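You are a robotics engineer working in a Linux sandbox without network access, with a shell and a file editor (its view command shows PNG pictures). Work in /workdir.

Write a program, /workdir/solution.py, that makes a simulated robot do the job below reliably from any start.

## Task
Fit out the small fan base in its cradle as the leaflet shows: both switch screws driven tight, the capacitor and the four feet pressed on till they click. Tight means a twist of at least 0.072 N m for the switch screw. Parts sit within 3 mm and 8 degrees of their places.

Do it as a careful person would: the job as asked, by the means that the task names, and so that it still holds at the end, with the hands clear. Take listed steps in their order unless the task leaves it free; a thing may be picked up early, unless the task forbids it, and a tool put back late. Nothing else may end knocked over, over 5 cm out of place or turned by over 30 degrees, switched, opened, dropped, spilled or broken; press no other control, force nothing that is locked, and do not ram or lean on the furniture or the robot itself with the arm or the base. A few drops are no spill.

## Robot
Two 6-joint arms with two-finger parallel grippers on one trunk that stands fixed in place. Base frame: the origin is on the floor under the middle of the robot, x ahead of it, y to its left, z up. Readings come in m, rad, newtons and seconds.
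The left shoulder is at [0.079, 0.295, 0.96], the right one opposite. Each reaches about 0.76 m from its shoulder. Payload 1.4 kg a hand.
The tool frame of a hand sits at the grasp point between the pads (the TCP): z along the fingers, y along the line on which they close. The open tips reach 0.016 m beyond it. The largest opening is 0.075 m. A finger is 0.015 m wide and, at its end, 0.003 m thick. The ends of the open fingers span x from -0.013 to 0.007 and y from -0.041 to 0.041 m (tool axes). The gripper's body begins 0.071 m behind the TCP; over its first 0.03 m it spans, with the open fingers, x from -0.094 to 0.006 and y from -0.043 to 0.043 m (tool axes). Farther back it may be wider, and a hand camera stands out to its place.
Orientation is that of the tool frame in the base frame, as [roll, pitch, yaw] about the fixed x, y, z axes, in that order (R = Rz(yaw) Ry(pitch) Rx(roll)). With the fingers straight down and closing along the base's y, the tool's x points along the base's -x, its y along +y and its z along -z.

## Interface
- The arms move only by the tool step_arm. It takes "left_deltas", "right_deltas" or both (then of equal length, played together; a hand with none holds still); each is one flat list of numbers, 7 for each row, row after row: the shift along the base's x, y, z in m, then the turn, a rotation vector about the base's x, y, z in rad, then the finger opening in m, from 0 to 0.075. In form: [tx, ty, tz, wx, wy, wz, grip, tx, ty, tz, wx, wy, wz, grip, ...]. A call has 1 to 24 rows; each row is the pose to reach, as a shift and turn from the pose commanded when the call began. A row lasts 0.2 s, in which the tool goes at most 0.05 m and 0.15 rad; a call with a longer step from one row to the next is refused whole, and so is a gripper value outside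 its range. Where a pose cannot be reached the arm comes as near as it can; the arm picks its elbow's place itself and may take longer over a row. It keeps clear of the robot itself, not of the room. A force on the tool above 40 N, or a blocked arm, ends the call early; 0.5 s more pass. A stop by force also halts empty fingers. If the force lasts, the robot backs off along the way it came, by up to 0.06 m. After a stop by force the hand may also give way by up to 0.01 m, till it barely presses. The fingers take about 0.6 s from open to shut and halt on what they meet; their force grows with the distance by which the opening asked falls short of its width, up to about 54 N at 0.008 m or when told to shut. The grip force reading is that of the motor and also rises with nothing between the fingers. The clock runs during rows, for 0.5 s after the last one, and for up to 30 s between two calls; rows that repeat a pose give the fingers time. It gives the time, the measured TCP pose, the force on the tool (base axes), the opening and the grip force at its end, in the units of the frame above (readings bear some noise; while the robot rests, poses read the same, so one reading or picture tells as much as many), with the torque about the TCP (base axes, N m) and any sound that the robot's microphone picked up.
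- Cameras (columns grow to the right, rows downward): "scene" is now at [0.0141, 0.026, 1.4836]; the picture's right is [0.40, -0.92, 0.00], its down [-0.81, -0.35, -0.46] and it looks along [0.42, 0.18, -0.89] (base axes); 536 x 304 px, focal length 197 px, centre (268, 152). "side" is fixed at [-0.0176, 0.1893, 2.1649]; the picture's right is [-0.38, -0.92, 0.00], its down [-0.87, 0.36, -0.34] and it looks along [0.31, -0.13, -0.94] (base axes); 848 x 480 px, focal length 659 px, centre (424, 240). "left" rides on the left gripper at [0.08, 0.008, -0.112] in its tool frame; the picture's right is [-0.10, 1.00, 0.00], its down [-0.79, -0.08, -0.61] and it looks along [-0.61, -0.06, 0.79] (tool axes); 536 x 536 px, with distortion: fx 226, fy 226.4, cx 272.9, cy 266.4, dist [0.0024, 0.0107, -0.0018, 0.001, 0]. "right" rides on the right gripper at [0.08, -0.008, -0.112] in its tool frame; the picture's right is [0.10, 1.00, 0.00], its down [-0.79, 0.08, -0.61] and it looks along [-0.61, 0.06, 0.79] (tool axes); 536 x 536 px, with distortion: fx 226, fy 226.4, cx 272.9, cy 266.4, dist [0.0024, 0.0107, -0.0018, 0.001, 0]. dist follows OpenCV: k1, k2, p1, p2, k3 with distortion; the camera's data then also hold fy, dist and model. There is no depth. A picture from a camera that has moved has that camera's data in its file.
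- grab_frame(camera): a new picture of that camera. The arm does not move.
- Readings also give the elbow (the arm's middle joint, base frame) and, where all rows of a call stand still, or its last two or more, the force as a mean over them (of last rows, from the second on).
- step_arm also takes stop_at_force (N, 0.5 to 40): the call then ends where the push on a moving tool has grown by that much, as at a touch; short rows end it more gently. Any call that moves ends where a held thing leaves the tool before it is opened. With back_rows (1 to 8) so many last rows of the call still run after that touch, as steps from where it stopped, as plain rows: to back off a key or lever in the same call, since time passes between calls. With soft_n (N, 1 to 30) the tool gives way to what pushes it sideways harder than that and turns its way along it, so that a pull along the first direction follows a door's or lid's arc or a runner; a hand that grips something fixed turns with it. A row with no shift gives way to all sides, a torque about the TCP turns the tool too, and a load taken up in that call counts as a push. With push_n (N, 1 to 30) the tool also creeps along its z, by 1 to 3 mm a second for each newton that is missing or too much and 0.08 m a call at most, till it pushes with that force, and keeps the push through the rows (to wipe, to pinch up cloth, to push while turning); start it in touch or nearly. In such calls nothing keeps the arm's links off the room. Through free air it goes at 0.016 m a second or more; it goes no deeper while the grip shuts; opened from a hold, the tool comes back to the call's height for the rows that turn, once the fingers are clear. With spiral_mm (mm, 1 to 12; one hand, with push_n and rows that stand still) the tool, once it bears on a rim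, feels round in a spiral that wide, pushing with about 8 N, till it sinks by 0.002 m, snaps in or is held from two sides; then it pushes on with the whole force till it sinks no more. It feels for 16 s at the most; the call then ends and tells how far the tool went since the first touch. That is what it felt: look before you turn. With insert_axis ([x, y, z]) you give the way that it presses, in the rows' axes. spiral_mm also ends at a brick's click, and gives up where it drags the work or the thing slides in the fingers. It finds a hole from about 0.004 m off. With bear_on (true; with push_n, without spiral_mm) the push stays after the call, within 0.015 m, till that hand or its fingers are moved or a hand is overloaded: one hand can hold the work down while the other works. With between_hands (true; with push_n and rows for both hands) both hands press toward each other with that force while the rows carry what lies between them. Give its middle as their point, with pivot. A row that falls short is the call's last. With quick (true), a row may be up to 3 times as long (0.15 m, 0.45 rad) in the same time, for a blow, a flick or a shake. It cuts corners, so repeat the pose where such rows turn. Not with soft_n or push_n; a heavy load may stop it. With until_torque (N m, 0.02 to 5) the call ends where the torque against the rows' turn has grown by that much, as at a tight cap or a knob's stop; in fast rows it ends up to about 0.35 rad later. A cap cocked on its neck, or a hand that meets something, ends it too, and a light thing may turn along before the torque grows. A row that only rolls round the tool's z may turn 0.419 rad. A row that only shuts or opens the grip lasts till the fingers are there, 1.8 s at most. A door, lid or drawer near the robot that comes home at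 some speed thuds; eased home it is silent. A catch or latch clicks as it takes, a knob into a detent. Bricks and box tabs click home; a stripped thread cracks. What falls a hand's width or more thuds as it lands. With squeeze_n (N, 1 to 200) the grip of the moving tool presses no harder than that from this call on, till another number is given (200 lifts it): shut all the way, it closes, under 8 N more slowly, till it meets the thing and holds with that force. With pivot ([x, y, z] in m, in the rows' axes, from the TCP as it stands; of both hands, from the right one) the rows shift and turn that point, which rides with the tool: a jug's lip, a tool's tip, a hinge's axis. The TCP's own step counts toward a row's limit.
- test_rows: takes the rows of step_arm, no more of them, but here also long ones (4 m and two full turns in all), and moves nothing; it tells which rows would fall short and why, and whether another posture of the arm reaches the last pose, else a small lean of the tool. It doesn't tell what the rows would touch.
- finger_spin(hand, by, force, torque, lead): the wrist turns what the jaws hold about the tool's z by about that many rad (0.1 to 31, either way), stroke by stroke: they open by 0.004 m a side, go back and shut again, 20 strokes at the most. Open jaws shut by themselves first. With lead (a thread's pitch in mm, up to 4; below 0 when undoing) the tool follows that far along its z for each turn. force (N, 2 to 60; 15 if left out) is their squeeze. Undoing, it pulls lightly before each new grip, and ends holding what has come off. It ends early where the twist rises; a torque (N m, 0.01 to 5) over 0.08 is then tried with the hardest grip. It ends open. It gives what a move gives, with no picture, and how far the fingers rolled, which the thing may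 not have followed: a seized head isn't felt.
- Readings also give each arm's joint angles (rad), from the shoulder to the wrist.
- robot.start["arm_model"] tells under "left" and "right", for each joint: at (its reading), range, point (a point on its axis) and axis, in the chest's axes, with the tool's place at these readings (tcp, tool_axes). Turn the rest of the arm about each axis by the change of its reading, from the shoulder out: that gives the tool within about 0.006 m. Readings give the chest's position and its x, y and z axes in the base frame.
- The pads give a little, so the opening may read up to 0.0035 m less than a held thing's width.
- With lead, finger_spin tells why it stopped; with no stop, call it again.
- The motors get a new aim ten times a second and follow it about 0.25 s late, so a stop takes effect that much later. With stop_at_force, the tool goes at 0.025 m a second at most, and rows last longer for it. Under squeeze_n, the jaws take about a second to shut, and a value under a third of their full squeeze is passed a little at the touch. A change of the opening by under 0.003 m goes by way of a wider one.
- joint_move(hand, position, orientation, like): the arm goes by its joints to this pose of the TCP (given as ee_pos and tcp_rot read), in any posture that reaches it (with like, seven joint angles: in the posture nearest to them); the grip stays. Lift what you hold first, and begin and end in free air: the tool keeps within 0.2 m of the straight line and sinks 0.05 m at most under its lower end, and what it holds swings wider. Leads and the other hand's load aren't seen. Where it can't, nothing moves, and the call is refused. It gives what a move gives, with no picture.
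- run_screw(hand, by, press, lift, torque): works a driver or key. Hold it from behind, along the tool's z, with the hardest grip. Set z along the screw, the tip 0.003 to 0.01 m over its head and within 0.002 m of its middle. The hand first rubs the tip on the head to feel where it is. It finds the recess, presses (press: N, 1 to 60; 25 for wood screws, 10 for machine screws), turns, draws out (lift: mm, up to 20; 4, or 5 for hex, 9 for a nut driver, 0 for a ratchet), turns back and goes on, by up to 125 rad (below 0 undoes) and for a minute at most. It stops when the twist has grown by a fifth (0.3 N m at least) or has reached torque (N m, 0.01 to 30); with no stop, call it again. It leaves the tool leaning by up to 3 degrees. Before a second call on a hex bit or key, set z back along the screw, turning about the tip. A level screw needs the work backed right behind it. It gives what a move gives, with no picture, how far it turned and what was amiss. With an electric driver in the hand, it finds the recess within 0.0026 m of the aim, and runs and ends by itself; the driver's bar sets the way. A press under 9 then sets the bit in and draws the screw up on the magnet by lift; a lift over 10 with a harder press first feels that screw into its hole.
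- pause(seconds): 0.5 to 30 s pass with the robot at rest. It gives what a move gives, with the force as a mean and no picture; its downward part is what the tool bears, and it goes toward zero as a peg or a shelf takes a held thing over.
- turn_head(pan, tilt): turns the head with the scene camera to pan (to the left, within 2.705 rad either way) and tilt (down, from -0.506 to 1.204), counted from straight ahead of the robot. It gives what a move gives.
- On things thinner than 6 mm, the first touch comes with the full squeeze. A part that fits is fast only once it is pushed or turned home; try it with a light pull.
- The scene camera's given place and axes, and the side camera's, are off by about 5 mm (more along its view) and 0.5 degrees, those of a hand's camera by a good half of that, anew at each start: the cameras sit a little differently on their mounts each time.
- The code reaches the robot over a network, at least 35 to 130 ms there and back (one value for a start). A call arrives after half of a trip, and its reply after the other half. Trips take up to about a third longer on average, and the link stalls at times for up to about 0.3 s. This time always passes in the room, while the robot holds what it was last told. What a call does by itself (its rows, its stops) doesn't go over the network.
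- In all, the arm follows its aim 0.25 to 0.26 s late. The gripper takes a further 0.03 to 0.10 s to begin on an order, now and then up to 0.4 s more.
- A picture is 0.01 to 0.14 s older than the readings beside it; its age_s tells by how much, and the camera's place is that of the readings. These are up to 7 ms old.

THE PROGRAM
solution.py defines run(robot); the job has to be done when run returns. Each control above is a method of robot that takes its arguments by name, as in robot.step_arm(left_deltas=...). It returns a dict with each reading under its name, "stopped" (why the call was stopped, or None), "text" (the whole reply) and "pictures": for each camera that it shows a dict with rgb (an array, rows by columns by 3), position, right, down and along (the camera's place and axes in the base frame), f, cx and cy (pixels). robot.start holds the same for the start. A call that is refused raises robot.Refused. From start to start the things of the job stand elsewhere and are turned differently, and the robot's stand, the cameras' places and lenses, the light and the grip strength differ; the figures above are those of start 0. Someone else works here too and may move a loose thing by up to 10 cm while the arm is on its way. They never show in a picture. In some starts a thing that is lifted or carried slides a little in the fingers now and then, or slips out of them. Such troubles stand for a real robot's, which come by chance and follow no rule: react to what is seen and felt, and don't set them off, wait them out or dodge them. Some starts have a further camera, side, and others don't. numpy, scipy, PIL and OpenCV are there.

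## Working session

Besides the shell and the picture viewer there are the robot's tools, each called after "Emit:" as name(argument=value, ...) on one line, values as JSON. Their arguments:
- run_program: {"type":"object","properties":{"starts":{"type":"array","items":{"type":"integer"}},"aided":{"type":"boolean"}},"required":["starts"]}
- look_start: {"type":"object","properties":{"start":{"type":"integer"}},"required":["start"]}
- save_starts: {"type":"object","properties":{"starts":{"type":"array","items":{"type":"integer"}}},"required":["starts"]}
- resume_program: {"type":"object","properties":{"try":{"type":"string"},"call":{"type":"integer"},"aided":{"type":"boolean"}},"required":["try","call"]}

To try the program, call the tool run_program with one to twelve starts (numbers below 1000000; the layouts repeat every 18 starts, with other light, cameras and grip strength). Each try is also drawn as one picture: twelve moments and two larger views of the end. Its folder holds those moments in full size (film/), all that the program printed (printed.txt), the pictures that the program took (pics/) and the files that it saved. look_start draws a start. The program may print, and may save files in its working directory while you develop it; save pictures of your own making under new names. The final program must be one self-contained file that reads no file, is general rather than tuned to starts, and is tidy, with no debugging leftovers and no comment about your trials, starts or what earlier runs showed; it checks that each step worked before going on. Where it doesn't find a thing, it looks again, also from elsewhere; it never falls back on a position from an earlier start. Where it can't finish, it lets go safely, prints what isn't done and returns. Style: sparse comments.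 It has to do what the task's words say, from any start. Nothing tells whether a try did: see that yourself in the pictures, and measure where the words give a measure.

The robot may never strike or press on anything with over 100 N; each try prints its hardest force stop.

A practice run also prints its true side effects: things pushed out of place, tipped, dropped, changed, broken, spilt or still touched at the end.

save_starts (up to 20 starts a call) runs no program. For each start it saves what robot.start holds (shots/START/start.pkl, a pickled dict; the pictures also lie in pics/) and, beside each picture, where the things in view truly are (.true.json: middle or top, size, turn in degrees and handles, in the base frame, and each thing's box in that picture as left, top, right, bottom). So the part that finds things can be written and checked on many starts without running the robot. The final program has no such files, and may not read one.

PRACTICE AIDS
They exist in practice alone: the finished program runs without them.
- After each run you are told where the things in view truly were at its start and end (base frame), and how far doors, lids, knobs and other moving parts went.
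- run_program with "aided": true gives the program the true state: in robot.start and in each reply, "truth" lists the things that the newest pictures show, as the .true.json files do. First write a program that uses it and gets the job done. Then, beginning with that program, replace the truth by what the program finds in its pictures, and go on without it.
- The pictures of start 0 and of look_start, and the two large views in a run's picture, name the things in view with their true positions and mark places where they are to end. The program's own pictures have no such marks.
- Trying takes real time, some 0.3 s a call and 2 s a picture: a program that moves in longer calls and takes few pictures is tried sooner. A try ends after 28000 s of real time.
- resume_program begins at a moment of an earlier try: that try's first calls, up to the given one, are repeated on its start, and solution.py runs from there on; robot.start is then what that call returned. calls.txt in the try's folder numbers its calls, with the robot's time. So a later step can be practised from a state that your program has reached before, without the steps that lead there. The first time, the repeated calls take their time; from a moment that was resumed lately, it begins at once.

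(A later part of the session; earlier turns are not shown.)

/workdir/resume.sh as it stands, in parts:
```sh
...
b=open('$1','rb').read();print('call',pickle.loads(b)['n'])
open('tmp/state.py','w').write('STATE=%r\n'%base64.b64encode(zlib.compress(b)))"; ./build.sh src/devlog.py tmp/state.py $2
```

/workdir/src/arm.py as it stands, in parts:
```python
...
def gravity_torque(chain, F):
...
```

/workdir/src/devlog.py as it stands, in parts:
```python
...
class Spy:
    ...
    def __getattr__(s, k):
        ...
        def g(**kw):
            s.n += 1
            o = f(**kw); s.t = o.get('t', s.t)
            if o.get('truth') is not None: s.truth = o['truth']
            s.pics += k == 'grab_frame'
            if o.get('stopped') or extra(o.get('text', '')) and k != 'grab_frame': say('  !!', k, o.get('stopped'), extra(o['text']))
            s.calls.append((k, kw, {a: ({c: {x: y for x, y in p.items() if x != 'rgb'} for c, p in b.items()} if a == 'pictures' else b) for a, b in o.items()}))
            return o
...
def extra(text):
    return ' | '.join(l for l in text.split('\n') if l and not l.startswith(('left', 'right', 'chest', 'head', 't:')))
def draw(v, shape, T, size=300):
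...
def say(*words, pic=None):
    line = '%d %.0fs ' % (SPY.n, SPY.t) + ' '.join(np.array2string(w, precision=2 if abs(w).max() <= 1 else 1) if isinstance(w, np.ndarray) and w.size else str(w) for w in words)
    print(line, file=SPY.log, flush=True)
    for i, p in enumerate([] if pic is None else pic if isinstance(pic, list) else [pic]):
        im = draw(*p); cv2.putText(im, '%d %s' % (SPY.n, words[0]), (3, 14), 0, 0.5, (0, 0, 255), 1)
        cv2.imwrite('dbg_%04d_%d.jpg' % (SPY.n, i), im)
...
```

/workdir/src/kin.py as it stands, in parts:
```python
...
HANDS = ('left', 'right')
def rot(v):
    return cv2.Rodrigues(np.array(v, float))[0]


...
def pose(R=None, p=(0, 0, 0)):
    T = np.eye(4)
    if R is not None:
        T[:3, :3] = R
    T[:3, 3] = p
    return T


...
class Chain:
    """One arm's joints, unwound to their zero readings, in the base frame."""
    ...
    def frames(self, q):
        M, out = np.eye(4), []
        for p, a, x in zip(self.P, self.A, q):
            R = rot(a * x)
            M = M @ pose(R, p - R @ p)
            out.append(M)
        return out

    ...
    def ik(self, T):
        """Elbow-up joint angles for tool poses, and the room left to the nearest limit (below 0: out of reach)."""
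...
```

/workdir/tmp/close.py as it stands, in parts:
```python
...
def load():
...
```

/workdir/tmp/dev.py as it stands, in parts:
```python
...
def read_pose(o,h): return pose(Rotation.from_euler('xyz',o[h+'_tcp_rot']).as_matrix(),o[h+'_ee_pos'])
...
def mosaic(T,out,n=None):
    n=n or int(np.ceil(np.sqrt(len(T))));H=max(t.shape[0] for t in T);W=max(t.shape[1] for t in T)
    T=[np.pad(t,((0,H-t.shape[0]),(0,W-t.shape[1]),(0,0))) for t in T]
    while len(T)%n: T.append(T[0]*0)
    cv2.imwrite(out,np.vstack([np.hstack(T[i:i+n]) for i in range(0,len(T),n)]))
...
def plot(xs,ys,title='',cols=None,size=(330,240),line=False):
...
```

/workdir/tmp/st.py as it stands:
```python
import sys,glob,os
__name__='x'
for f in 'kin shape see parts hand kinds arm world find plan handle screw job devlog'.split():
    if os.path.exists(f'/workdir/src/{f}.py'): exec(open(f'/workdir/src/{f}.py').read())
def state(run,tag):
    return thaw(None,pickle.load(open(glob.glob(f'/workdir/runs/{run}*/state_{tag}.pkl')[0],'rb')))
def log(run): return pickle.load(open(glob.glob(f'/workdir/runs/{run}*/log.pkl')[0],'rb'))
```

```bash
cd /workdir; for s in 27 32 50; do echo == $s;  cut -c1-200 runs/012_start$s/log.txt | grep -v "above\|CHECK\|search\|confirm"; done
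```

```text
== 27
70 145s [] 18 [359.6 497.1] [True, True]
70 145s move capacitor left cost 0.3 tilt [12.1 12. ] None 0.0
76 163s take capacitor left off 2.3 [ 0.9 -0.   1.9  0.   2.9  0. ] gap 40.8 of 42.0 58.1
83 182s gauge [0.91 0.95] base [0.94 0.87] part [  0.1   0.4   0.3   3.1 -23.8  -2.6] base [-1.8 -0.4 -0.4  1.7  5.1 -1.3] sd [0.2  0.14 0.29]
85 192s   in [ 0.8  0.7  2.1  1.9 -0.1  1.2] [0.2, -0.9, -0.6]
86 196s   !! step_arm None heard: snap
86 196s   seat [ 1.   0.2  0.1  5.9 -2.3  0.3] [-1.2, 0.2, 2.9]
87 199s   push 8 [ 0.9  0.7 -0.9  3.8 -2.2  0.7] [ 1.2 33.1  9.9 -9.5  9.6 -2.4] [0.0, 0.5, 4.3]
88 201s   push 16 [ 1.8  1.4 -2.7  7.8  0.6 -0.2] [  1.9  60.1  37.  -31.1  20.3  -2.1] [2.7, 2.4, 11.4]
89 203s   push 24 [ 0.6  1.9 -4.1  8.8  1.5 -0.4] [  1.8 100.2  42.  -41.1  33.7  -2.5] [-0.5, 0.3, 16.3]
90 206s   push 32 [-0.3  2.2 -6.4  9.2 11.4 -2.4] [  2.6 125.7  67.4 -65.6  49.4   0.1] [3.7, 2.2, 22.7]
94 210s left it [([0.417, 0.478, 0.792], -45.0, 0)]
94 210s move terminal left cost 0.5 tilt [11.8 12. ] None 0.0
96 221s EXC no free way for the left arm
96 221s move weight left cost 0.4 tilt [0.1 0. ] None 0.0
102 241s take weight left off 5.2 [-1.   0.  -4.4 -0.  -2.2  0. ] gap 33.4 of 34.0 57.9
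110 260s gauge [0.98 0.86] base [0.99 0.9 ] part [ 0.3 -1.  -0.1 -6.   3.9 -4.4] base [ 0.7  1.1 -0.4  1.3  0.8 -5.2] sd [0.28 0.37 0.34]
115 280s   in [ 0.8 -0.4  6.2  0.6 -0.9 -1.7] [1.7, 1.1, -2.4]
116 284s   seat [ 0.1 -0.9 -0.1  0.7  1.  -1.7] [2.5, 0.6, 1.6]
120 289s left it [([0.345, 0.55, 0.788], -45.0, 0)]
120 289s move grommet left cost 0.3 tilt [12.2 12. ] None 0.0
127 311s take grommet left off 1.5 [-1.3 -0.  -0.   0.  -3.4 -0. ] gap 12.2 of 13.3 58.1
134 325s gauge [0.77 0.9 ] base [0.94 0.85] part [  0.3  -0.4   0.9 -12.1  -4.3  -6.4] base [ 0.2  1.4 -0.4  1.5  3.5 -3.8] sd [0.23 0.43 0.48]
136 334s   in [-0.4  0.5 13.1  6.4 -1.6 -0.8] [-2.2, -0.6, -0.6]
137 338s   seat [ 0.4  0.9 11.  23.5 -7.  -0.8] [5.8, 0.6, 8.0]
141 343s left it [([0.423, 0.551, 0.82], -45.0, 26)]
== 32
77 181s [] 18 [452.1 143.9] [True, True]
77 181s move capacitor left cost 0.3 tilt [6.3 6. ] None 0.0
85 210s take capacitor left off 1.8 [-0.8 -0.   0.7  0.  -1.9 -0. ] gap 22.7 of 24.0 60.1
90 222s gauge [0.61] base [0.94] part [  0.    2.7  -0.3 112.7  -1.6  -5.3] base [ 1.5 -1.4  0.2 -2.1 -1.3 -1.3] sd [0.31 0.49 0.57]
93 235s   in [  1.9   0.7   9.9   7.5 -10.5  -4.3] [3.9, -3.4, 2.4]
95 239s gauge [0.57] base [0.9] part [-0.   0.2  0.2  4.6 -0.9 -2.9] base [-0.6 -0.6 -0.7  0.3  0.3 -1.2] sd [0.31 0.59 0.65]
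97 248s   in [ 1.8  0.9 10.6  7.2 -6.9 -0.7] [4.6, -2.6, 2.5]
99 252s gauge [0.58] base [0.91] part [-0.   0.   0.   0.9 -0.7 -1.6] base [-0.7  0.4  0.4  0.9  1.   0.4] sd [0.31 0.57 0.63]
103 268s   in [-0.3 -0.4  3.6 -0.8  0.3 -2.3] [2.8, -1.7, -0.4]
104 273s   seat [-0.2 -0.2  1.1  3.3  4.2 -0.6] [2.3, -1.6, 3.1]
105 275s   push 8 [-0.6  0.3 -0.   1.2  0.3 -1.4] [  0.3  43.6  15.1   2.6 -28.8   4.3] [-1.4, 0.5, 6.9]
106 278s   !! step_arm None heard: snap
106 278s   push 16 [-1.7 -0.9 -5.9  3.2  4.3 -5.6] [ -3.2  77.9  35.3  12.4 -54.8   7.2] [-2.1, 0.9, 11.8]
107 280s   push 24 [-2.1 -1.5 -8.3  1.2  9.2 -5.6] [ -3.1 116.2  62.9  12.1 -77.    9.3] [3.4, -2.9, 20.5]
108 283s   push 32 [ -4.7  -1.2 -11.6  -1.9  16.3  -7.6] [ -2.9 162.7  71.2  21.6 -97.   13.6] [-1.5, 0.5, 26.7]
112 288s left it [([0.483, 0.093, 0.792], -90.0, 0)]
112 288s move terminal left cost 1.5 tilt [24.2 24. ] None 0.0
118 306s take terminal left off 2.2 [ 1.5  0.   1.5 -0.   4.3 -0. ] gap 14.8 of 15.9 60.4
122 316s gauge [0.9] base [0.9] part [-0.   0.8  0.6  5.   0.6  0. ] base [ 1.3 -2.1 -0.7 -2.7  2.6 -4.1] sd [0.3 1.3 0.8]
127 337s   in [0.1 1.3 2.3 6.8 2.8 1.4] [0.0, 0.3, -0.7]
128 341s   seat [-0.4  0.1 -0.8  4.9  1.   0.4] [-2.2, 0.1, 2.7]
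132 346s left it [([0.471, 0.148, 0.786], -90.0, 0)]
132 346s move weight left cost 0.9 tilt [18.3 18. ] None 0.0
138 366s take weight left off 2.9 [ 1.1 -0.  -2.5  0.  -0.9  0. ] gap 33.5 of 34.0 60.0
142 375s gauge [0.93] base [0.99] part [-0.   2.2 -1.3  2.1  0.7 -0.2] base [-0.   0.   0.4  2.6  0.2 -2.1] sd [0.29 0.3  0.72]
147 395s   in [ 0.7 -0.1  7.4 -1.  -2.1  0. ] [0.0, -0.1, -2.0]
148 400s   seat [-0.6 -1.3 -0.8 -4.  -1.2 -2.5] [1.0, 0.0, 1.0]
152 405s left it [([0.482, 0.195, 0.788], 90.0, 0)]
152 405s move grommet left cost 0.7 tilt [24.4 24. ] None 0.0
159 427s take grommet left off 1.6 [-1.2 -0.  -0.8 -0.  -4.3  0. ] gap 12.2 of 13.3 60.0
166 443s gauge [0.57 0.8 ] base [0.92 0.83] part [  0.2   0.4   0.4 -60.7   2.4   8.4] base [ 1.  -0.1 -0.6  0.9  5.6 -0.7] sd [0.25 0.51 0.46]
171 464s   in [-0.5  0.1 14.2  4.4 -4.4  1.3] [0.7, -0.4, 1.2]
172 468s   seat [-0.5  0.6 11.6 16.5 -3.2  3.1] [0.1, 0.5, 7.1]
176 473s left it [([0.539, 0.141, 0.819], 90.0, 31)]
== 50
49 102s [] 19 [452.9 143.7] [True, True]
49 102s move plate left cost 0.3 tilt [6.3 6. ] None 0.0
55 119s take plate left off 3.2 [-1.6  0.  -2.8 -0.  -7.3  0. ] gap 13.0 of 12.0 59.8
59 129s gauge [0.79] base [0.] part [-0.1 -0.5 -0.5 -4.6 -2.1  0.6] base [0. 0. 0. 0. 0. 0.] sd [0.2  0.12 0.22]
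63 146s   in [ 1.3  0.6  1.7  4.  -8.3 -2.7] [-2.8, 0.8, -0.4]
65 150s gauge [0.84] base [0.] part [-0.   0.1 -0.   2.3 -0.5 -0.4] base [0. 0. 0. 0. 0. 0.] sd [0.21 0.09 0.22]
69 166s   in [ 1.1  0.1 -0.4 -0.8 -1.8 -1.9] [3.7, -1.8, 1.3]
70 170s   seat [-0.6 -0.4 -1.4 -0.7  7.1 -1.1] [1.0, -1.0, 0.5]
74 175s left it [([0.464, 0.14, 0.823], -90.0, 0)]
74 175s move foot left cost 0.3 tilt [12.1 12. ] None 0.0
80 195s take foot left off 0.5 [ 0.1 -0.   0.4  0.   2.5  0. ] gap 18.4 of 20.0 60.3
86 209s gauge [0.54 0.76] base [0. 0.] part [-0.8 -0.1  0.5  0.4 25.5 -0. ] base [0. 0. 0. 0. 0. 0.] sd [0.9 0.5 1.5]
91 229s   in [-1.4  0.3  5.3  1.   4.2  1. ] [-1.4, 0.4, -0.4]
92 233s   !! step_arm None heard: snap
92 233s   seat [-0.5  0.2 -2.8  3.1 -3.   0.2] [-0.8, 0.0, 2.0]
93 236s   push 8 [ 1.5  0.2 -4.2  2.2 -6.9 -1.3] [ -2.   33.5  18.3  18.9 -48.4   2.1] [-0.2, -0.7, 5.4]
94 238s   push 16 [ 1.5 -0.5 -6.4  2.3 -8.2 -5.2] [  -1.    78.3   35.3   36.  -103.6    9.8] [2.3, -0.2, 12.7]
95 240s   push 24 [  2.4  -1.4  -9.2  -1.6 -13.   -2.1] [  -1.1  117.4   60.7   44.3 -156.5    9.1] [-0.8, 0.2, 20.8]
96 243s   push 32 [  3.8  -4.8 -16.8 -14.1 -19.9   0.6] [  -1.2  149.8   77.8   58.8 -209.     9. ] [-2.4, 0.2, 26.6]
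100 248s left it [([0.521, 0.222, 0.82], 124.0, 0)]
100 248s move foot left cost 2.0 tilt [30. 30.] None 0.0
107 273s take foot left off 0.9 [-0.9 -0.   0.2  0.  -1.3 -0. ] gap 18.4 of 20.0 59.8
113 287s gauge [0.71 0.38] base [0. 0.] part [ 1.6 -0.4  1.8 -8.7 -0.1 -0. ] base [0. 0. 0. 0. 0. 0.] sd [1.5 0.3 0.8]
116 300s   in [ 0.5  0.4  8.8  2.6 -3.5  1.5] [1.9, -0.2, 0.1]
119 303s gauge [0.66 0.38] base [0. 0.] part [ 0.6 -0.1 -0.5 -3.4 18.7  0. ] base [0. 0. 0. 0. 0. 0.] sd [1.6 0.4 0.8]
124 323s   in [-0.2  0.2  8.3 -1.5  1.   4.2] [0.2, -0.8, 1.5]
125 327s   seat [ 0.6  0.4  6.4 -1.1 -6.1  3.1] [-1.0, -0.1, 5.8]
126 330s   push 8 [  0.7   0.1   5.4   2.  -10.2   3.4] [-0.9 58.  25.7 19.7 17.8 -3.7] [-0.8, 0.9, 9.8]
127 332s   push 16 [  0.1  -0.3   2.4   3.9 -15.    8.7] [ -0.9 111.   37.8  62.4  35.3  -7.3] [-7.4, 3.0, 17.2]
128 334s   push 24 [  0.2  -0.6  -0.3  -3.2 -12.7  10.9] [  0.1 152.5  74.8  80.1  57.6  -8.6] [-5.7, 3.7, 25.0]
129 336s   !! step_arm stopped in row 3 (left hand): the arm was blocked; the commanded pose is now the measured one stops so far: 1 | stopped in row 3 (left hand): the arm was blocked; the commanded 
129 336s   push 32 [  2.2  -0.3   6.4  -1.8 -17.7  10.2] [ -1.  209.2 122.3  82.5  77.7  -7.8] [-1.3, 1.2, 5.7]
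130 338s   !! step_arm None stops so far: 1
131 339s   !! step_arm None heard: thud | stops so far: 1
132 341s   !! step_arm None stops so far: 1
133 341s left it [([0.609, 0.033, 0.752], -52.0, 180)]
133 341s move foot left cost 0.3 tilt [11.9 12. ] None 0.0
134 343s   !! step_arm None stops so far: 1
135 344s   !! joint_move stopped (left hand): the force on the tool passed its limit at 40 N (the readings are from after the stop); the commanded pose is now the measured one stops so far: 2, the har
136 348s   !! step_arm None stops so far: 2, the hardest at 40 N
137 349s   !! joint_move None stops so far: 2, the hardest at 40 N
138 350s   !! step_arm None stops so far: 2, the hardest at 40 N
139 354s   !! step_arm None stops so far: 2, the hardest at 40 N
141 359s   !! step_arm None stops so far: 2, the hardest at 40 N
142 363s   !! step_arm None stops so far: 2, the hardest at 40 N
143 364s   !! step_arm None stops so far: 2, the hardest at 40 N
143 364s take foot left off 0.6 [ 0.5 -0.  -0.2  0.  -1.2  0. ] gap 18.4 of 20.0 60.1
144 365s   !! step_arm None stops so far: 2, the hardest at 40 N
145 369s   !! step_arm None stops so far: 2, the hardest at 40 N
146 373s   !! step_arm None stops so far: 2, the hardest at 40 N
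147 380s   !! step_arm None stops so far: 2, the hardest at 40 N
148 385s   !! step_arm None stops so far: 2, the hardest at 40 N
149 386s   !! step_arm None stops so far: 2, the hardest at 40 N
151 386s gauge [0.57 0.51] base [0. 0.] part [-1.5 -0.2 -1.1 -2.5 78.1 -0. ] base [0. 0. 0. 0. 0. 0.] sd [0.9 0.5 1.5]
152 390s   !! step_arm None stops so far: 2, the hardest at 40 N
153 394s   !! step_arm None stops so far: 2, the hardest at 40 N
154 397s   !! step_arm None stops so far: 2, the hardest at 40 N
155 401s   !! step_arm None stops so far: 2, the hardest at 40 N
156 406s   !! step_arm None stops so far: 2, the hardest at 40 N
156 406s   in [-1.3  0.1  4.9 -1.4  4.5  1.2] [-0.4, 0.2, -0.1]
157 410s   !! step_arm None heard: snap | stops so far: 2, the hardest at 40 N
157 410s   seat [-0.6 -0.9 -2.  -8.4  6.4 -0.9] [3.1, -1.1, -0.3]
158 413s   !! step_arm None stops so far: 2, the hardest at 40 N
158 413s   push 8 [-0.8 -1.1 -3.  -8.5  0.4 -0.7] [  1.   23.2   9.7  -0.2 -26.1   3. ] [0.9, -0.4, 5.6]
159 415s   !! step_arm None stops so far: 2, the hardest at 40 N
159 415s   push 16 [-0.3 -1.2 -4.7 -9.5  2.3 -2.6] [ -0.5  50.9  30.2  -5.9 -59.3   5. ] [1.8, -1.2, 11.3]
160 418s   !! step_arm None stops so far: 2, the hardest at 40 N
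160 418s   push 24 [ -0.1  -1.9  -6.5 -12.9  -0.9  -9.1] [ -0.7  83.8  42.9  -6.1 -88.   13.3] [-0.9, -0.1, 16.5]
161 420s   !! step_arm None stops so far: 2, the hardest at 40 N
161 420s   push 32 [  0.2  -3.   -8.2 -16.8  -0.8  -8.6] [  -1.9  113.6   60.6  -11.5 -117.5   13.4] [1.4, 0.6, 22.7]
162 422s   !! step_arm None stops so far: 2, the hardest at 40 N
163 424s   !! step_arm None stops so far: 2, the hardest at 40 N
164 425s   !! step_arm None stops so far: 2, the hardest at 40 N
165 425s left it [([0.408, 0.222, 0.82], -118.0, 0)]
```

```bash
cd /workdir; for s in 17 35 26; do echo == $s;  cut -c1-170 runs/012_start$s/log.txt | grep -v "above\|CHECK\|search"; done
```

```text
== 17
75 154s [('screw', 1)] 18 [561.4  42.8] [True, True]
75 154s move switch left cost 1.1 tilt [17.8 18. ] None 0.0
79 168s confirm switch share 0.85 presence 0.98 [-0.5 -1.2  0.5]
82 178s take switch left off 2.0 [-0.3  0.  -0.1  0.   1.  -0. ] gap 27.0 of 27.3 50.0
90 195s gauge [0.87 0.8 ] base [0.91 0.88] part [ 0.1 -1.3 -0.8 -7.8  2.1 -4. ] base [ 0.1 -1.  -0.2 -4.6  1.7 -0.8] sd [0.18 0.18 0.24]
95 215s   in [ 1.5  1.   8.7  3.5 -9.5  3.3] [-3.0, 0.9, 0.2]
98 219s gauge [0.91 0.79] base [0.87 0.91] part [ -0.1  -0.2   0.1 -13.8   4.7  -0.5] base [ 0.  -0.9  0.3  0.5 -0.9 -2.5] sd [0.19 0.21 0.25]
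102 235s   in [  1.6  -0.8   8.5  -2.  -11.    1.3] [5.1, -2.9, 4.0]
105 239s gauge [0.89 0.78] base [0.91 0.89] part [-0.  -0.2  0.1 -9.6 -0.2  0.5] base [ 0.1  1.2 -0.4  1.2  1.1 -0.7] sd [0.17 0.18 0.23]
110 260s   in [  3.3  -0.8   8.8  -2.  -17.5   2.6] [0.8, 0.2, 3.6]
111 264s   seat [  3.   -1.    7.2   5.5 -27.1  -6.7] [-8.6, 3.3, 3.4]
115 269s left it [([0.552, 0.04, 0.793], 89.0, 90)]
115 269s move screw left cost 0.5 tilt [6. 6.] None 0.0
118 279s confirm screw share 0.59 presence 0.86 [-1.9 -1.2 -0.3]
121 289s take screw left off 18.1 [  2.5   0.  -18.    0.    0.8   0. ] gap 0.0 of 9.0 38.8
123 291s move screw left cost 0.6 tilt [0.18 0.  ] None 0.0
126 297s confirm screw share 0.58 presence 0.95 [ 0.93 -0.36 -0.11]
129 307s take screw left off 15.2 [  4.7   0.  -14.4   0.   20.3   0. ] gap 0.0 of 9.0 38.5
131 309s move screw left cost 0.6 tilt [0.33 0.  ] None 0.0
134 316s confirm screw share 0.20 presence 0.17 [-4.7 -1.4 -0.3]
138 321s EXC no grip for the screw
138 321s move screw right cost 6.5 tilt [32. 48.] 0 0.0
142 336s confirm screw share 0.76 presence 0.74 [0.9 2.8 0.2]
145 345s take screw right off 0.3 [-0.2  0.  -0.2 -0.   1.8  0. ] gap 7.8 of 9.0 50.0
151 366s set down [2.4 0.7 3.5]
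153 369s move screw right cost 1.0 tilt [24. 24.] None 0.0
156 376s confirm screw share 0.74 presence 0.94 [ 3.  -0.1 -0.2]
159 385s take screw right off 2.2 [-0.01 -0.    0.27  0.   -0.   -0.  ] gap 7.8 of 9.0 50.0
166 407s gauge [0.63 0.6 ] base [0.98 0.71] part [-0.1 -0.3 -1.  -0.4 15.  -0. ] base [-1.2  1.8  0.2  1.4  0.2 10.3] sd [1.1 0.4 2.2]
171 427s   in [-1.2  1.7 -0.1  4.2  4.8  1.6] [-0.2, 0.8, 0.1]
172 432s   seat [  0.5   1.3  -1.7 -11.9 -11.9   1.3] [7.0, 1.7, 5.8]
176 437s left it [([0.517, -0.014, 0.787], -147.0, 180)]
== 35
73 142s [('screw', 1)] 18 [560.5  41.8] [True, True]
73 142s move capacitor right cost 2.0 tilt [30.1 30. ] None 0.0
76 153s confirm capacitor share 0.88 presence 0.92 [-0.6  2.8 -0.3]
79 163s take capacitor right off 2.7 [ 2.4  0.   1.1 -0.   3.4  0. ] gap 40.9 of 42.0 50.0
83 172s gauge [0.98] base [0.91] part [-0.8 -0.1  0.5 -4.1 -0.5  0.5] base [ 0.5  0.8  0.7 -1.4 -0.9 -1.5] sd [0.54 0.13 0.28]
88 192s   in [  4.9   2.2   8.2   3.7 -22.2   0.5] [8.8, 6.8, 4.1]
90 196s gauge [0.99] base [0.9] part [-0.05 -0.01  0.02 -0.23  0.61  0.55] base [-0.3  0.1 -0.7  0.   2.2 -0.2] sd [0.55 0.13 0.28]
94 212s   !! step_arm None heard: snap
94 212s   in [ 0.4 -0.8  0.8 -2.2  6.4  3.8] [-0.1, 0.4, -0.5]
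95 217s   seat [-0.2  0.2 -0.8 -5.6 10.5  5.8] [0.9, 0.6, 4.9]
96 219s   push 8 [-0.4 -0.8 -2.3 -2.1  8.4  5.8] [  1.   57.9  18.7  23.3 -10.1   4.5] [-8.2, -6.2, 6.8]
97 221s   push 16 [-1.1 -0.8 -4.7 -2.1  8.4  7.8] [  0.6 121.5  29.7  54.1 -26.7   5.4] [-8.1, -4.9, 14.5]
98 224s   push 24 [-3.3 -0.9 -8.9 -7.  19.5  8.7] [ -0.9 164.5  78.2  55.2 -42.7   3.8] [1.5, 1.0, 24.3]
99 225s   !! step_arm stopped in row 3 (right hand): the arm was blocked; the commanded pose is now the measured one stops so far: 1 | stopped in row 3 (right hand): the 
99 225s   push 32 [-1.1  0.8 -2.  -1.7 -3.6  8.4] [ -4.1 256.2  63.  106.2 -68.4   3.4] [-11.0, -7.8, 1.2]
100 226s   !! step_arm None heard: pop | stops so far: 1
101 227s   !! step_arm None stops so far: 1
102 228s   !! step_arm None stops so far: 1
103 228s left it [([0.593, 0.014, 0.792], 59.0, 0)]
103 228s move terminal right cost 2.4 tilt [36. 36.] None 0.0
104 229s   !! step_arm None stops so far: 1
105 230s   !! joint_move None stops so far: 1
106 233s   !! step_arm None stops so far: 1
107 237s   !! step_arm None stops so far: 1
108 237s confirm terminal share 0.96 presence 0.87 [-0.78 -0.68 -0.75]
109 242s   !! step_arm None stops so far: 1
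110 246s   !! step_arm None stops so far: 1
111 247s   !! step_arm None stops so far: 1
111 247s take terminal right off 1.8 [ 0.1  0.   1.7  0.   2.1 -0. ] gap 31.1 of 32.0 50.2
112 248s   !! step_arm None stops so far: 1
113 251s   !! step_arm None stops so far: 1
114 256s   !! step_arm None stops so far: 1
115 256s gauge [0.97] base [0.84] part [ -0.9  -0.    0.6   4.4 -11.6  -1.9] base [-0.1  2.1  1.  -0.7  1.1 -1.4] sd [1.2 0.2 0.5]
116 260s   !! step_arm None stops so far: 1
117 264s   !! step_arm None stops so far: 1
118 268s   !! step_arm None stops so far: 1
119 271s   !! step_arm None stops so far: 1
120 277s   !! step_arm None stops so far: 1
120 277s   in [  5.    3.   16.1  11.3 -22.1  -2.4] [-2.8, -1.4, 1.3]
121 280s   !! step_arm None stops so far: 1
122 280s gauge [0.94] base [0.85] part [-0.4 -0.1  0.5 -2.6  9.3  0.8] base [ 0.3 -1.2 -0.6 -1.   0.5 -0.8] sd [1.2 0.2 0.4]
123 284s   !! step_arm None stops so far: 1
124 288s   !! step_arm None stops so far: 1
125 292s   !! step_arm None stops so far: 1
126 296s   !! step_arm None stops so far: 1
127 301s   !! step_arm None stops so far: 1
127 301s   in [  5.4   5.3  17.1  14.9 -22.5  -0.3] [1.7, 2.2, 1.0]
128 305s   !! step_arm None stops so far: 1
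129 305s gauge [0.94] base [0.82] part [-0.3 -0.2  0.6 -8.3 24.3  3.4] base [ 0.8  0.   0.1  2.6 -2.9 -0.4] sd [1.2 0.2 0.4]
130 309s   !! step_arm None stops so far: 1
131 313s   !! step_arm None stops so far: 1
132 317s   !! step_arm None stops so far: 1
133 320s   !! step_arm None stops so far: 1
134 325s   !! step_arm None stops so far: 1
134 325s   in [  3.4   2.2  10.1   5.3 -15.5  -1.3] [2.4, 2.5, 0.9]
135 330s   !! step_arm None stops so far: 1
135 330s   seat [  4.4   2.5   8.5   2.6 -22.4  -1. ] [1.0, 1.2, 7.6]
136 332s   !! step_arm None stops so far: 1
137 334s   !! step_arm None stops so far: 1
138 335s   !! step_arm None stops so far: 1
139 335s left it [([0.59, 0.052, 0.787], 90.0, 90)]
139 335s move weight right cost 4.5 tilt [29.9 30. ] 0 0.0
140 340s   !! step_arm None stops so far: 1
141 344s   !! step_arm None stops so far: 1
142 344s confirm weight share 0.98 presence 1.00 [ 0.04  0.69 -0.13]
143 349s   !! step_arm None stops so far: 1
144 353s   !! step_arm None stops so far: 1
145 354s   !! step_arm None stops so far: 1
145 354s take weight right off 3.1 [ 2.7 -0.   1.2  0.   7.8 -0. ] gap 33.3 of 34.0 49.5
146 355s   !! step_arm None stops so far: 1
147 360s   !! step_arm None stops so far: 1
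148 365s   !! step_arm None stops so far: 1
149 369s   !! step_arm None stops so far: 1
149 369s set down [0.4 1.6 3.5]
150 370s   !! step_arm None stops so far: 1
151 371s   !! step_arm None stops so far: 1
151 371s move weight left cost 1.1 tilt [18. 18.] None 0.003
152 377s   !! step_arm None stops so far: 1
153 383s   !! step_arm None stops so far: 1
154 387s   !! step_arm None stops so far: 1
155 387s confirm weight share 0.96 presence 0.98 [-1.6  0.7  0.9]
156 391s   !! step_arm None stops so far: 1
157 395s   !! step_arm None stops so far: 1
158 396s   !! step_arm None stops so far: 1
158 396s take weight left off 1.5 [-1.   0.  -0.2 -0.  -2.1  0. ] gap 33.6 of 34.0 49.9
159 397s   !! step_arm None stops so far: 1
160 403s   !! step_arm None stops so far: 1
161 405s   !! step_arm None stops so far: 1
162 409s   !! step_arm None stops so far: 1
163 414s   !! step_arm None stops so far: 1
164 415s   !! step_arm None stops so far: 1
166 415s gauge [0.97 0.83] base [0.93 0.83] part [ 0.  -0.7  0.1 14.   2.5  0.4] base [ 0.7 -2.5  0.6  0.2  0.9 -2.6] sd [0.26 0.19 0.3 ]
167 419s   !! step_arm None stops so far: 1
168 422s   !! step_arm None stops so far: 1
169 426s   !! step_arm None stops so far: 1
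170 431s   !! step_arm None stops so far: 1
171 436s   !! step_arm None stops so far: 1
171 436s   in [-1.8 -1.2  4.7 -2.8  4.7  1.7] [4.7, -1.3, -1.1]
172 440s   !! step_arm None stops so far: 1
172 440s   seat [-0.9 -0.7  6.1  1.2  6.4  2.5] [-9.7, 2.5, -1.8]
173 442s   !! step_arm None stops so far: 1
174 444s   !! step_arm None stops so far: 1
175 445s   !! step_arm None stops so far: 1
176 445s left it [([0.583, 0.095, 0.788], 89.0, 0)]
176 445s move grommet left cost 4.9 tilt [36.1 36. ] None 0.01
177 451s   !! step_arm None stops so far: 1
178 455s   !! step_arm None stops so far: 1
179 455s confirm grommet share 0.89 presence 0.96 [ 1.2 -0.7  0.8]
180 460s   !! step_arm None stops so far: 1
181 464s   !! step_arm None stops so far: 1
182 465s   !! step_arm None stops so far: 1
182 465s take grommet left off 4.6 [  0.7  -0.    0.    0.  -11.5  -0. ] gap 21.0 of 22.0 49.9
183 466s   !! step_arm None stops so far: 1
184 471s   !! step_arm None stops so far: 1
185 472s   !! joint_move None stops so far: 1
186 473s   !! step_arm None stops so far: 1
187 477s   !! step_arm None stops so far: 1
188 477s gauge [0.92] base [0.] part [  0.6   0.2   1.1  14.6 -73.4  -5.5] base [0. 0. 0. 0. 0. 0.] sd [1.8 0.4 0.8]
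189 482s   !! step_arm None stops so far: 1
190 482s   !! step_arm None stops so far: 1
191 483s   !! step_arm None stops so far: 1
192 484s   !! step_arm None stops so far: 1
193 485s   !! step_arm None stops so far: 1
193 485s   in [-10.4  -1.7  18.6  10.8 -13.1   8. ] [-6.1, 3.6, 0.5]
194 485s   !! step_arm None stops so far: 1
195 485s gauge [0.87] base [0.61] part [-0.6  0.1  0.3  6.5 -0.7 -2.5] base [ 0.3 -3.5 -0.1  0.7 -4.7 -5.9] sd [2.  0.5 0.9]
196 486s   !! step_arm None stops so far: 1
197 487s   !! step_arm None stops so far: 1
198 488s   !! step_arm None stops so far: 1
199 488s   !! step_arm None stops so far: 1
200 489s   !! step_arm None stops so far: 1
200 489s   in [-10.8   2.2  18.7  16.7 -10.   11.4] [-5.9, 3.3, 0.9]
201 490s   !! step_arm None stops so far: 1
202 490s gauge [0.83] base [0.75] part [-0.3  0.   0.2  2.6 -1.7 -1.4] base [ 1.4  0.1 -0.1 -1.5  3.3  4.2] sd [2.1 0.5 0.9]
203 491s   !! step_arm None stops so far: 1
204 492s   !! step_arm None stops so far: 1
205 493s   !! step_arm None stops so far: 1
206 494s   !! step_arm None stops so far: 1
207 494s   !! step_arm None stops so far: 1
207 494s   in [-12.8   1.5  19.2  20.8 -15.    5.8] [-5.4, 3.6, 0.9]
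208 495s   !! step_arm None stops so far: 1
208 495s   seat [-10.7  -4.5  27.6  31.4 -47.4   8.7] [-3.8, 2.0, 0.6]
209 496s   !! step_arm None stops so far: 1
210 497s   !! step_arm None stops so far: 1
211 497s   !! step_arm None the left wrist leant on something, up to 4 N | stops so far: 1
212 497s left it [([0.631, 0.03, 0.787], 89.0, 0)]
== 26
59 116s [('screw', 1)] 19 [565.1 133.8] [True, True]
59 116s move capacitor left cost 1.5 tilt [24.5 24. ] None 0.0
62 124s confirm capacitor share 0.95 presence 0.81 [-1.6 -2.7  1.2]
65 134s take capacitor left off 2.7 [ 1.3  0.   1.2 -0.  -0.7  0. ] gap 40.8 of 42.0 57.7
72 150s gauge [0.92 0.88] base [0.92 0.85] part [-1.2 -0.3  0.3 -3.1  4.2  1.1] base [-1.4 -1.6 -0.8 -0.7  3.3 -1.5] sd [0.3  0.12 0.17]
77 170s   in [ 0.5  0.6  4.5 -0.2 -4.   2.5] [-4.5, 2.0, -1.6]
78 174s   !! step_arm None heard: snap
78 174s   seat [-0.9 -0.6 -0.1  1.   0.   2.9] [2.3, -0.8, 2.8]
79 176s   push 8 [-1.4 -0.6 -1.2 -0.7  2.1  0.1] [-0.3 46.4 11.6 16.2 -9.8  1.3] [-8.9, 4.4, 4.5]
80 179s   push 16 [-2.6  0.3 -3.  -2.3  7.1  1.2] [  1.5 102.   32.5  29.6 -19.2   2.2] [0.6, -0.1, 14.9]
81 181s   push 24 [-3.9 -0.7 -4.6 -2.  12.1 -2.7] [ -0.3 151.9  65.4  36.6 -29.6   5.3] [-7.1, 4.0, 22.6]
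82 182s   !! step_arm stopped in row 3 (left hand): the arm was blocked; the commanded pose is now the measured one stops so far: 1 | stopped in row 3 (left hand): the ar
82 182s   push 32 [-1.8 -1.  -2.  -0.7  3.1  0.1] [ -1.1 207.8 100.5  47.2 -48.2   5.3] [3.7, -2.0, 5.5]
83 183s   !! step_arm None heard: pop | stops so far: 1
84 184s   !! step_arm None heard: thud | stops so far: 1
85 185s   !! step_arm None stops so far: 1
86 185s left it [([0.699, 0.049, 0.753], -90.0, 0)]
86 185s move terminal left cost 1.5 tilt [24.2 24. ] None 0.0
87 192s   !! step_arm None stops so far: 1
88 193s   !! step_arm None stops so far: 1
89 194s   !! step_arm None stops so far: 1
90 195s   !! joint_move None stops so far: 1
91 198s   !! step_arm None stops so far: 1
92 202s   !! step_arm None stops so far: 1
93 202s confirm terminal share 0.95 presence 0.91 [-1.7 -1.5  1.6]
94 207s   !! step_arm None stops so far: 1
95 211s   !! step_arm None stops so far: 1
96 212s   !! step_arm None stops so far: 1
96 212s take terminal left off 2.9 [ 1.7  0.   1.4 -0.   0.4 -0. ] gap 30.9 of 32.0 57.7
97 214s   !! step_arm None stops so far: 1
98 217s   !! step_arm None stops so far: 1
99 221s   !! step_arm None stops so far: 1
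100 226s   !! step_arm None stops so far: 1
102 226s gauge [0.96 0.92] base [0.89 0.78] part [-0.7 -0.2  0.8 -2.9 -6.5 -2. ] base [-1.1 -0.4 -1.  -0.7  3.  -5. ] sd [0.56 0.25 0.35]
103 230s   !! step_arm None stops so far: 1
104 234s   !! step_arm None stops so far: 1
105 238s   !! step_arm None stops so far: 1
106 241s   !! step_arm None stops so far: 1
107 246s   !! step_arm None stops so far: 1
107 246s   in [ 1.  -0.8  9.7 -0.1 -4.  -2.8] [0.2, -1.0, 0.3]
108 250s   !! step_arm None stops so far: 1
110 250s gauge [0.98 1.  ] base [0.89 0.79] part [-0.2 -0.   0.1 -1.7  0.8 -1.1] base [ 0.62  0.33  0.26  0.84 -0.    0.27] sd [0.81 0.25 0.5 ]
111 254s   !! step_arm None stops so far: 1
112 257s   !! step_arm None stops so far: 1
113 261s   !! step_arm None stops so far: 1
114 264s   !! step_arm None stops so far: 1
115 270s   !! step_arm None stops so far: 1
115 270s   in [-0.   0.2  3.6  1.4  4.6 -1.5] [-2.5, 0.9, -0.3]
116 274s   !! step_arm None stops so far: 1
116 274s   seat [-1.1  0.4 -0.1  1.7  9.5 -2.5] [0.9, -1.5, 4.3]
117 276s   !! step_arm None stops so far: 1
118 277s   !! step_arm None stops so far: 1
119 279s   !! step_arm None stops so far: 1
120 279s left it [([0.571, 0.149, 0.786], -90.0, 0)]
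120 279s move weight right cost 5.6 tilt [41.9 42. ] 0 0.0
121 284s   !! step_arm None stops so far: 1
122 288s   !! step_arm None stops so far: 1
123 288s confirm weight share 0.92 presence 0.99 [-2.9  2.9 -3.3]
124 293s   !! step_arm None stops so far: 1
125 297s   !! step_arm None stops so far: 1
126 298s   !! step_arm None stops so far: 1
126 298s take weight right off 5.7 [ 5.6 -0.  -1.3  0.   9.4  0. ] gap 43.9 of 44.0 58.0
127 300s   !! step_arm None stops so far: 1
128 303s   !! step_arm None stops so far: 1
129 304s   !! joint_move None stops so far: 1
130 305s   !! step_arm None stops so far: 1
131 309s   !! step_arm None stops so far: 1
132 313s   !! step_arm None stops so far: 1
132 313s set down [3.6 4.4 1. ]
133 314s   !! step_arm None stops so far: 1
134 315s   !! step_arm None stops so far: 1
134 315s move weight left cost 1.2 tilt [18. 18.] None 0.0
135 319s   !! step_arm None stops so far: 1
137 320s   !! step_arm None stops so far: 1
138 321s   !! step_arm None stops so far: 1
139 322s   !! joint_move None stops so far: 1
139 322s EXC no free way for the right arm
139 322s move grommet left cost 4.4 tilt [29.6 30. ] None 0.01
140 326s   !! step_arm None stops so far: 1
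141 330s   !! step_arm None stops so far: 1
142 330s confirm grommet share 0.97 presence 1.00 [ 2.9 -1.5  0.6]
143 334s   !! step_arm None stops so far: 1
144 338s   !! step_arm None stops so far: 1
145 339s   !! step_arm None stops so far: 1
145 339s take grommet left off 5.0 [ -5.    0.   -0.1  -0.  -12.3  -0. ] gap 20.7 of 22.0 58.1
146 340s   !! step_arm None stops so far: 1
147 344s   !! step_arm None stops so far: 1
148 349s   !! step_arm None stops so far: 1
149 354s   !! step_arm None stops so far: 1
151 354s gauge [0.74 0.72] base [0.86 0.84] part [ -1.4  -0.2   1.5  -4.  -24.8   4. ] base [-0.4  0.2 -1.4  1.4  3.3 -0.3] sd [0.47 0.26 0.33]
152 356s   !! step_arm None stops so far: 1
153 359s   !! step_arm None stops so far: 1
154 363s   !! step_arm None stops so far: 1
155 367s   !! step_arm None stops so far: 1
156 372s   !! step_arm None stops so far: 1
156 372s   in [-21.4   7.1 -20.7  28.9  84.2   2.5] [4.6, -1.9, 3.0]
157 376s   !! step_arm None stops so far: 1
157 376s   seat [-21.3   7.8 -22.2  25.3  84.4   1.7] [4.8, -1.1, 2.5]
158 379s   !! step_arm None stops so far: 1
159 380s   !! step_arm None stops so far: 1
160 382s   !! step_arm None stops so far: 1
161 382s left it [([0.616, 0.15, 0.787], 86.0, 0)]
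```

```bash
cd /workdir; python - <<'E'
s=open('src/devlog.py').read()
s=s.replace("""if l and not l.startswith(('left', 'right', 'chest', 'head', 't:')))""","""if l and not l.startswith(('left', 'right', 'chest', 'head', 't:', 'stops so far')))""").replace("say('  !!', k, o.get('stopped'), extra(o['text']))","say('  !!', k, extra(o['text'])[:300])")
open('src/devlog.py','w').write(s)
E
for s in 2 17 35 26 32; do echo == $s; grep "above" runs/012_start$s/log.txt | head -20 | awk '{$2="";$3=""; print}' | sed 's/\[ */[/' | cut -d' ' -f1-6 | tr '\n' ';' ; echo; done; cat src/devarm.py; sed -n 1,200p tmp/t4.py | head -60
```

```text
== 2
73   [0.2 -0.5 11.4;74   [-0.6 -0.3 9.3;75   [0.5 -0.1 9.9;100   [-0.2 0.4 4.8;105   [0.1 0.3 6.2;130   [0.1 -0.1 6.5;135   [-0.5 -0.1 5.8;
== 17
91   [-0.7 -0.1 8.6;92   [-0.1 -1.3 10.1;93   [2.6 -1.4 13.4;94   [2.7 0.1 9.;99   [-1.8 -0.6 12.;100   [-0.4 -1.6 13.8;101   [-0.1 0.2 8.8;106   [1.8 -0.1 9.6;107   [0.9 0.6 9.2;108   [1.8 0.8 16.;109   [3.1 -1. 20.;167   [-0. 2.8 14.1;168   [0.6 1. 10.;169   [-1.5 1.8 7.3;170   [0.5 -1.9 5.2;
== 35
84   [-2.6 -0.7 9.1;85   [-0.4 1.4 17.;86   [1.8 0.6 17.8;87   [2.2 0.6 20.4;91   [-0.3 1.4 6.9;92   [-1.3 -0.2 9.1;93   [-0.1 0.1 10.6;116   [4.8 1.6 28.;117   [-1.2 -0.8 6.7;118   [-1.8 -0.1 11.5;119   [-2.2 -0.3 12.4;123   [-1.4 -0.8 4.7;124   [3.7 3.2 19.8;125   [-2.1 -0.4 2.;126   [0.1 -0.5 13.3;130   [3.6 3.7 23.2;131   [-1.3 -1.8 8.;132   [2.4 1. 13.5;133   [4.5 2.2 20.5;167   [-0.6 -1.1 13.7;
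== 26
73   [0.9 0.3 9.7;74   [-1.2 -0.4 9.3;75   [-0.5 -0.1 10.1;76   [0.3 -0.3 9.3;103   [3.1 -1. 16.1;104   [1.1 -1.3 13.2;105   [-0.2 -0.5 11.2;106   [-0.5 0.3 11.3;111   [1.2 -1.4 15.2;112   [1.8 0.1 14.2;113   [-1.1 0.1 7.3;114   [-0.1 -0.5 12.9;152   [-3.5 -0.9 22.5;153   [-4. 0.2 16.2;154   [-7.1 1.5 17.3;155   [-21.1 8.3 -12.;
== 32
91   [0.1 1.3 11.1;92   [-0.2 0.1 10.1;96   [-0.1 0.1 12.8;100   [-0.5 0.9 11.5;101   [0.5 0.4 11.3;102   [0. 0. 10.4;123   [-0.2 1.2 11.8;124   [-1.3 -0.6 10.9;125   [1.6 -0.8 12.1;126   [-1.7 -0.6 11.5;143   [-0.4 -1.5 10.4;144   [0.1 -0.5 15.5;145   [-1.1 0.4 13.7;146   [-0.4 0.3 15.8;167   [-0.3 -0.4 21.4;168   [0.1 0.6 18.6;169   [0.6 -0.2 18.9;170   [1. -0.5 19.3;
import pickle, json, time
np.set_printoptions(precision=4,suppress=True,linewidth=200)
DOWN=np.diag([-1.,1,-1])
def read_pose(o,h): return pose(Rotation.from_euler('xyz',o[h+'_tcp_rot']).as_matrix(),o[h+'_ee_pos'])
class DArm:
    def __init__(s,robot,h,start=None):
        s.r=robot;s.h=h;s.c=Chain(start or robot.start,h);s.cmd=read_pose(robot.start,h);s.g=0.075;s.log=[];s.o=robot.start
    def go(s,T,g=None,hold=1,step=0.04,quiet=False,**kw):
        if g is not None: s.g=g
        q,room=s.c.ik(T)
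        if room<0.01:
            print('UNREACHABLE',T[:3,3],q,room);return None
        dp=T[:3,3]-s.cmd[:3,3]; w=rotvec(T[:3,:3]@s.cmd[:3,:3].T)
        n=int(max(1,np.ceil(np.linalg.norm(dp)/step),np.ceil(np.linalg.norm(w)/0.13)))
        rows=[]
        for i in range(1,n+1): rows+=list(dp*i/n)+list(w*i/n)+[s.g]
        rows+=rows[-7:]*hold
        o=s.r.step_arm(**{s.h+'_deltas':[float(x) for x in rows]},**kw)
        s.cmd=T;s.o=o
        M=read_pose(o,s.h);qm=s.c.ik(M)[0]
        extra=[l for l in o['text'].split('\n') if not l.startswith(('left','right','chest','head','t:'))]
        if not quiet: print('go',T[:3,3],'err',(M[:3,3]-T[:3,3])*1e3,'dq',(qm-q)*1e3,'F',o[s.h+'_wrist_force'],o['stopped'],extra)
        s.log.append(('go',T,{k:v for k,v in o.items() if k!='pictures'}))
        return o
    def snap(s,cam=None):
        o=s.r.grab_frame(camera=cam or s.h)
        s.log.append(('snap',o['pictures'][cam or s.h],{k:v for k,v in s.o.items() if k!='pictures'},o.get('truth')))
        return o
    def cam_at(s,p,tilt,az,spin=0):
        R=rot(EZ*az)@rot(-EY*tilt)@DOWN@rot(EZ*spin)
        return pose(R,np.array(p)-R@np.array([0.08,0.008*s.c.side,-0.112]))
exec(open('/workdir/tmp/dev.py').read())
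_,logs,_=pickle.load(open(f'runs/006_start16/log.pkl','rb'))
ims=[]
for e in logs['right']:
    if e[0]=='snap':
        v=View(e[1]);c=v.project(apply(read_pose(e[2],'left'),(-0.02,0,-0.03)))[0];r=130
        ims.append(overlay(v,[],[int(c[0])-r,int(c[1])-r,int(c[0])+r,int(c[1])+r],size=380))
mosaic(ims,'tmp/c.png',4)
```

```bash
cd /workdir; cat > tmp/calls.py <<'E'
exec(open('/workdir/tmp/st.py').read())
exec(open('/workdir/tmp/dev.py').read().split('np.set_print')[1].split('\n',1)[1])
def moves(L):
    """replay commanded poses; yields arm,aims,q0,q1,kw,reply"""
    C={h:Chain(L['start'],h) for h in HANDS};cmd={h:read_pose(L['start'],h) for h in HANDS};q={h:C[h].ik(cmd[h])[0] for h in HANDS}
    for n,(k,kw,o) in enumerate(L['calls']):
        if k=='joint_move':
            h=kw['hand'];cmd[h]=pose(Rotation.from_euler('xyz',kw['orientation']).as_matrix(),kw['position'])
        if k=='step_arm':
          for h in HANDS:
            if h+'_deltas' in kw:
                R=np.reshape(kw[h+'_deltas'],(-1,7));P=np.array([pose(rot(r[3:6])@cmd[h][:3,:3],cmd[h][:3,3]+r[:3]) for r in R])
                q1=C[h].ik(read_pose(o,h))[0]
                if not o['stopped']: yield dict(n=n+1,h=h,c=C[h],prev=C[h].ik(cmd[h])[0],aims=C[h].ik(P)[0],q0=q[h],q1=q1,kw=kw,o=o)
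                cmd[h]=P[-1]
        if 'left_ee_pos' in o:
            for h in HANDS:
                q[h]=C[h].ik(read_pose(o,h))[0]
                if o.get('stopped') and 'now the measured' in o['text'] and h+' hand' in o['text']: cmd[h]=read_pose(o,h)
E
cat > tmp/t.py <<'E'
exec(open('/workdir/tmp/calls.py').read())
D=[]
for i,f in enumerate(sorted(glob.glob('runs/012*'))):
    L=pickle.load(open(f+'/log.pkl','rb'))
    for m in moves(L):
        if 'stops so far' in m['o']['text']: break
        if not m['kw'].get('quick') and len(m['aims'])>3 and abs(m['aims'][-1]-m['aims'][-2]).max()<1e-6:
            D.append((i,m['h']=='left',m['aims'][-2]-m['aims'][-3],m['aims'][-1]-m['q1'],gravity_torque(m['c'],m['c'].frames(m['q1'])),m['q1']))
V,E,G,Q=[np.array([d[k] for d in D]) for k in (2,3,4,5)];I=np.array([d[0] for d in D]);Lf=np.array([d[1] for d in D])
P=[]
for j in range(6):
    ok=(abs(V[:,j])>0.004)&(abs(E[:,j])<0.08)
    P.append(plot(V[ok,j],E[ok,j]*1e3,f'j{j} lag vs last step',cols=Lf[ok]))
for j in range(6):
    ok=(abs(V[:,j])>0.004)&(abs(E[:,j])<0.08)
    P.append(plot(G[ok,j] if j else Q[ok,1],E[ok,j]*1e3,f'j{j} lag vs tau',cols=Lf[ok]))
mosaic(P,'tmp/a.png',4)
E
python tmp/t.py
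```

```text
(no output)
```

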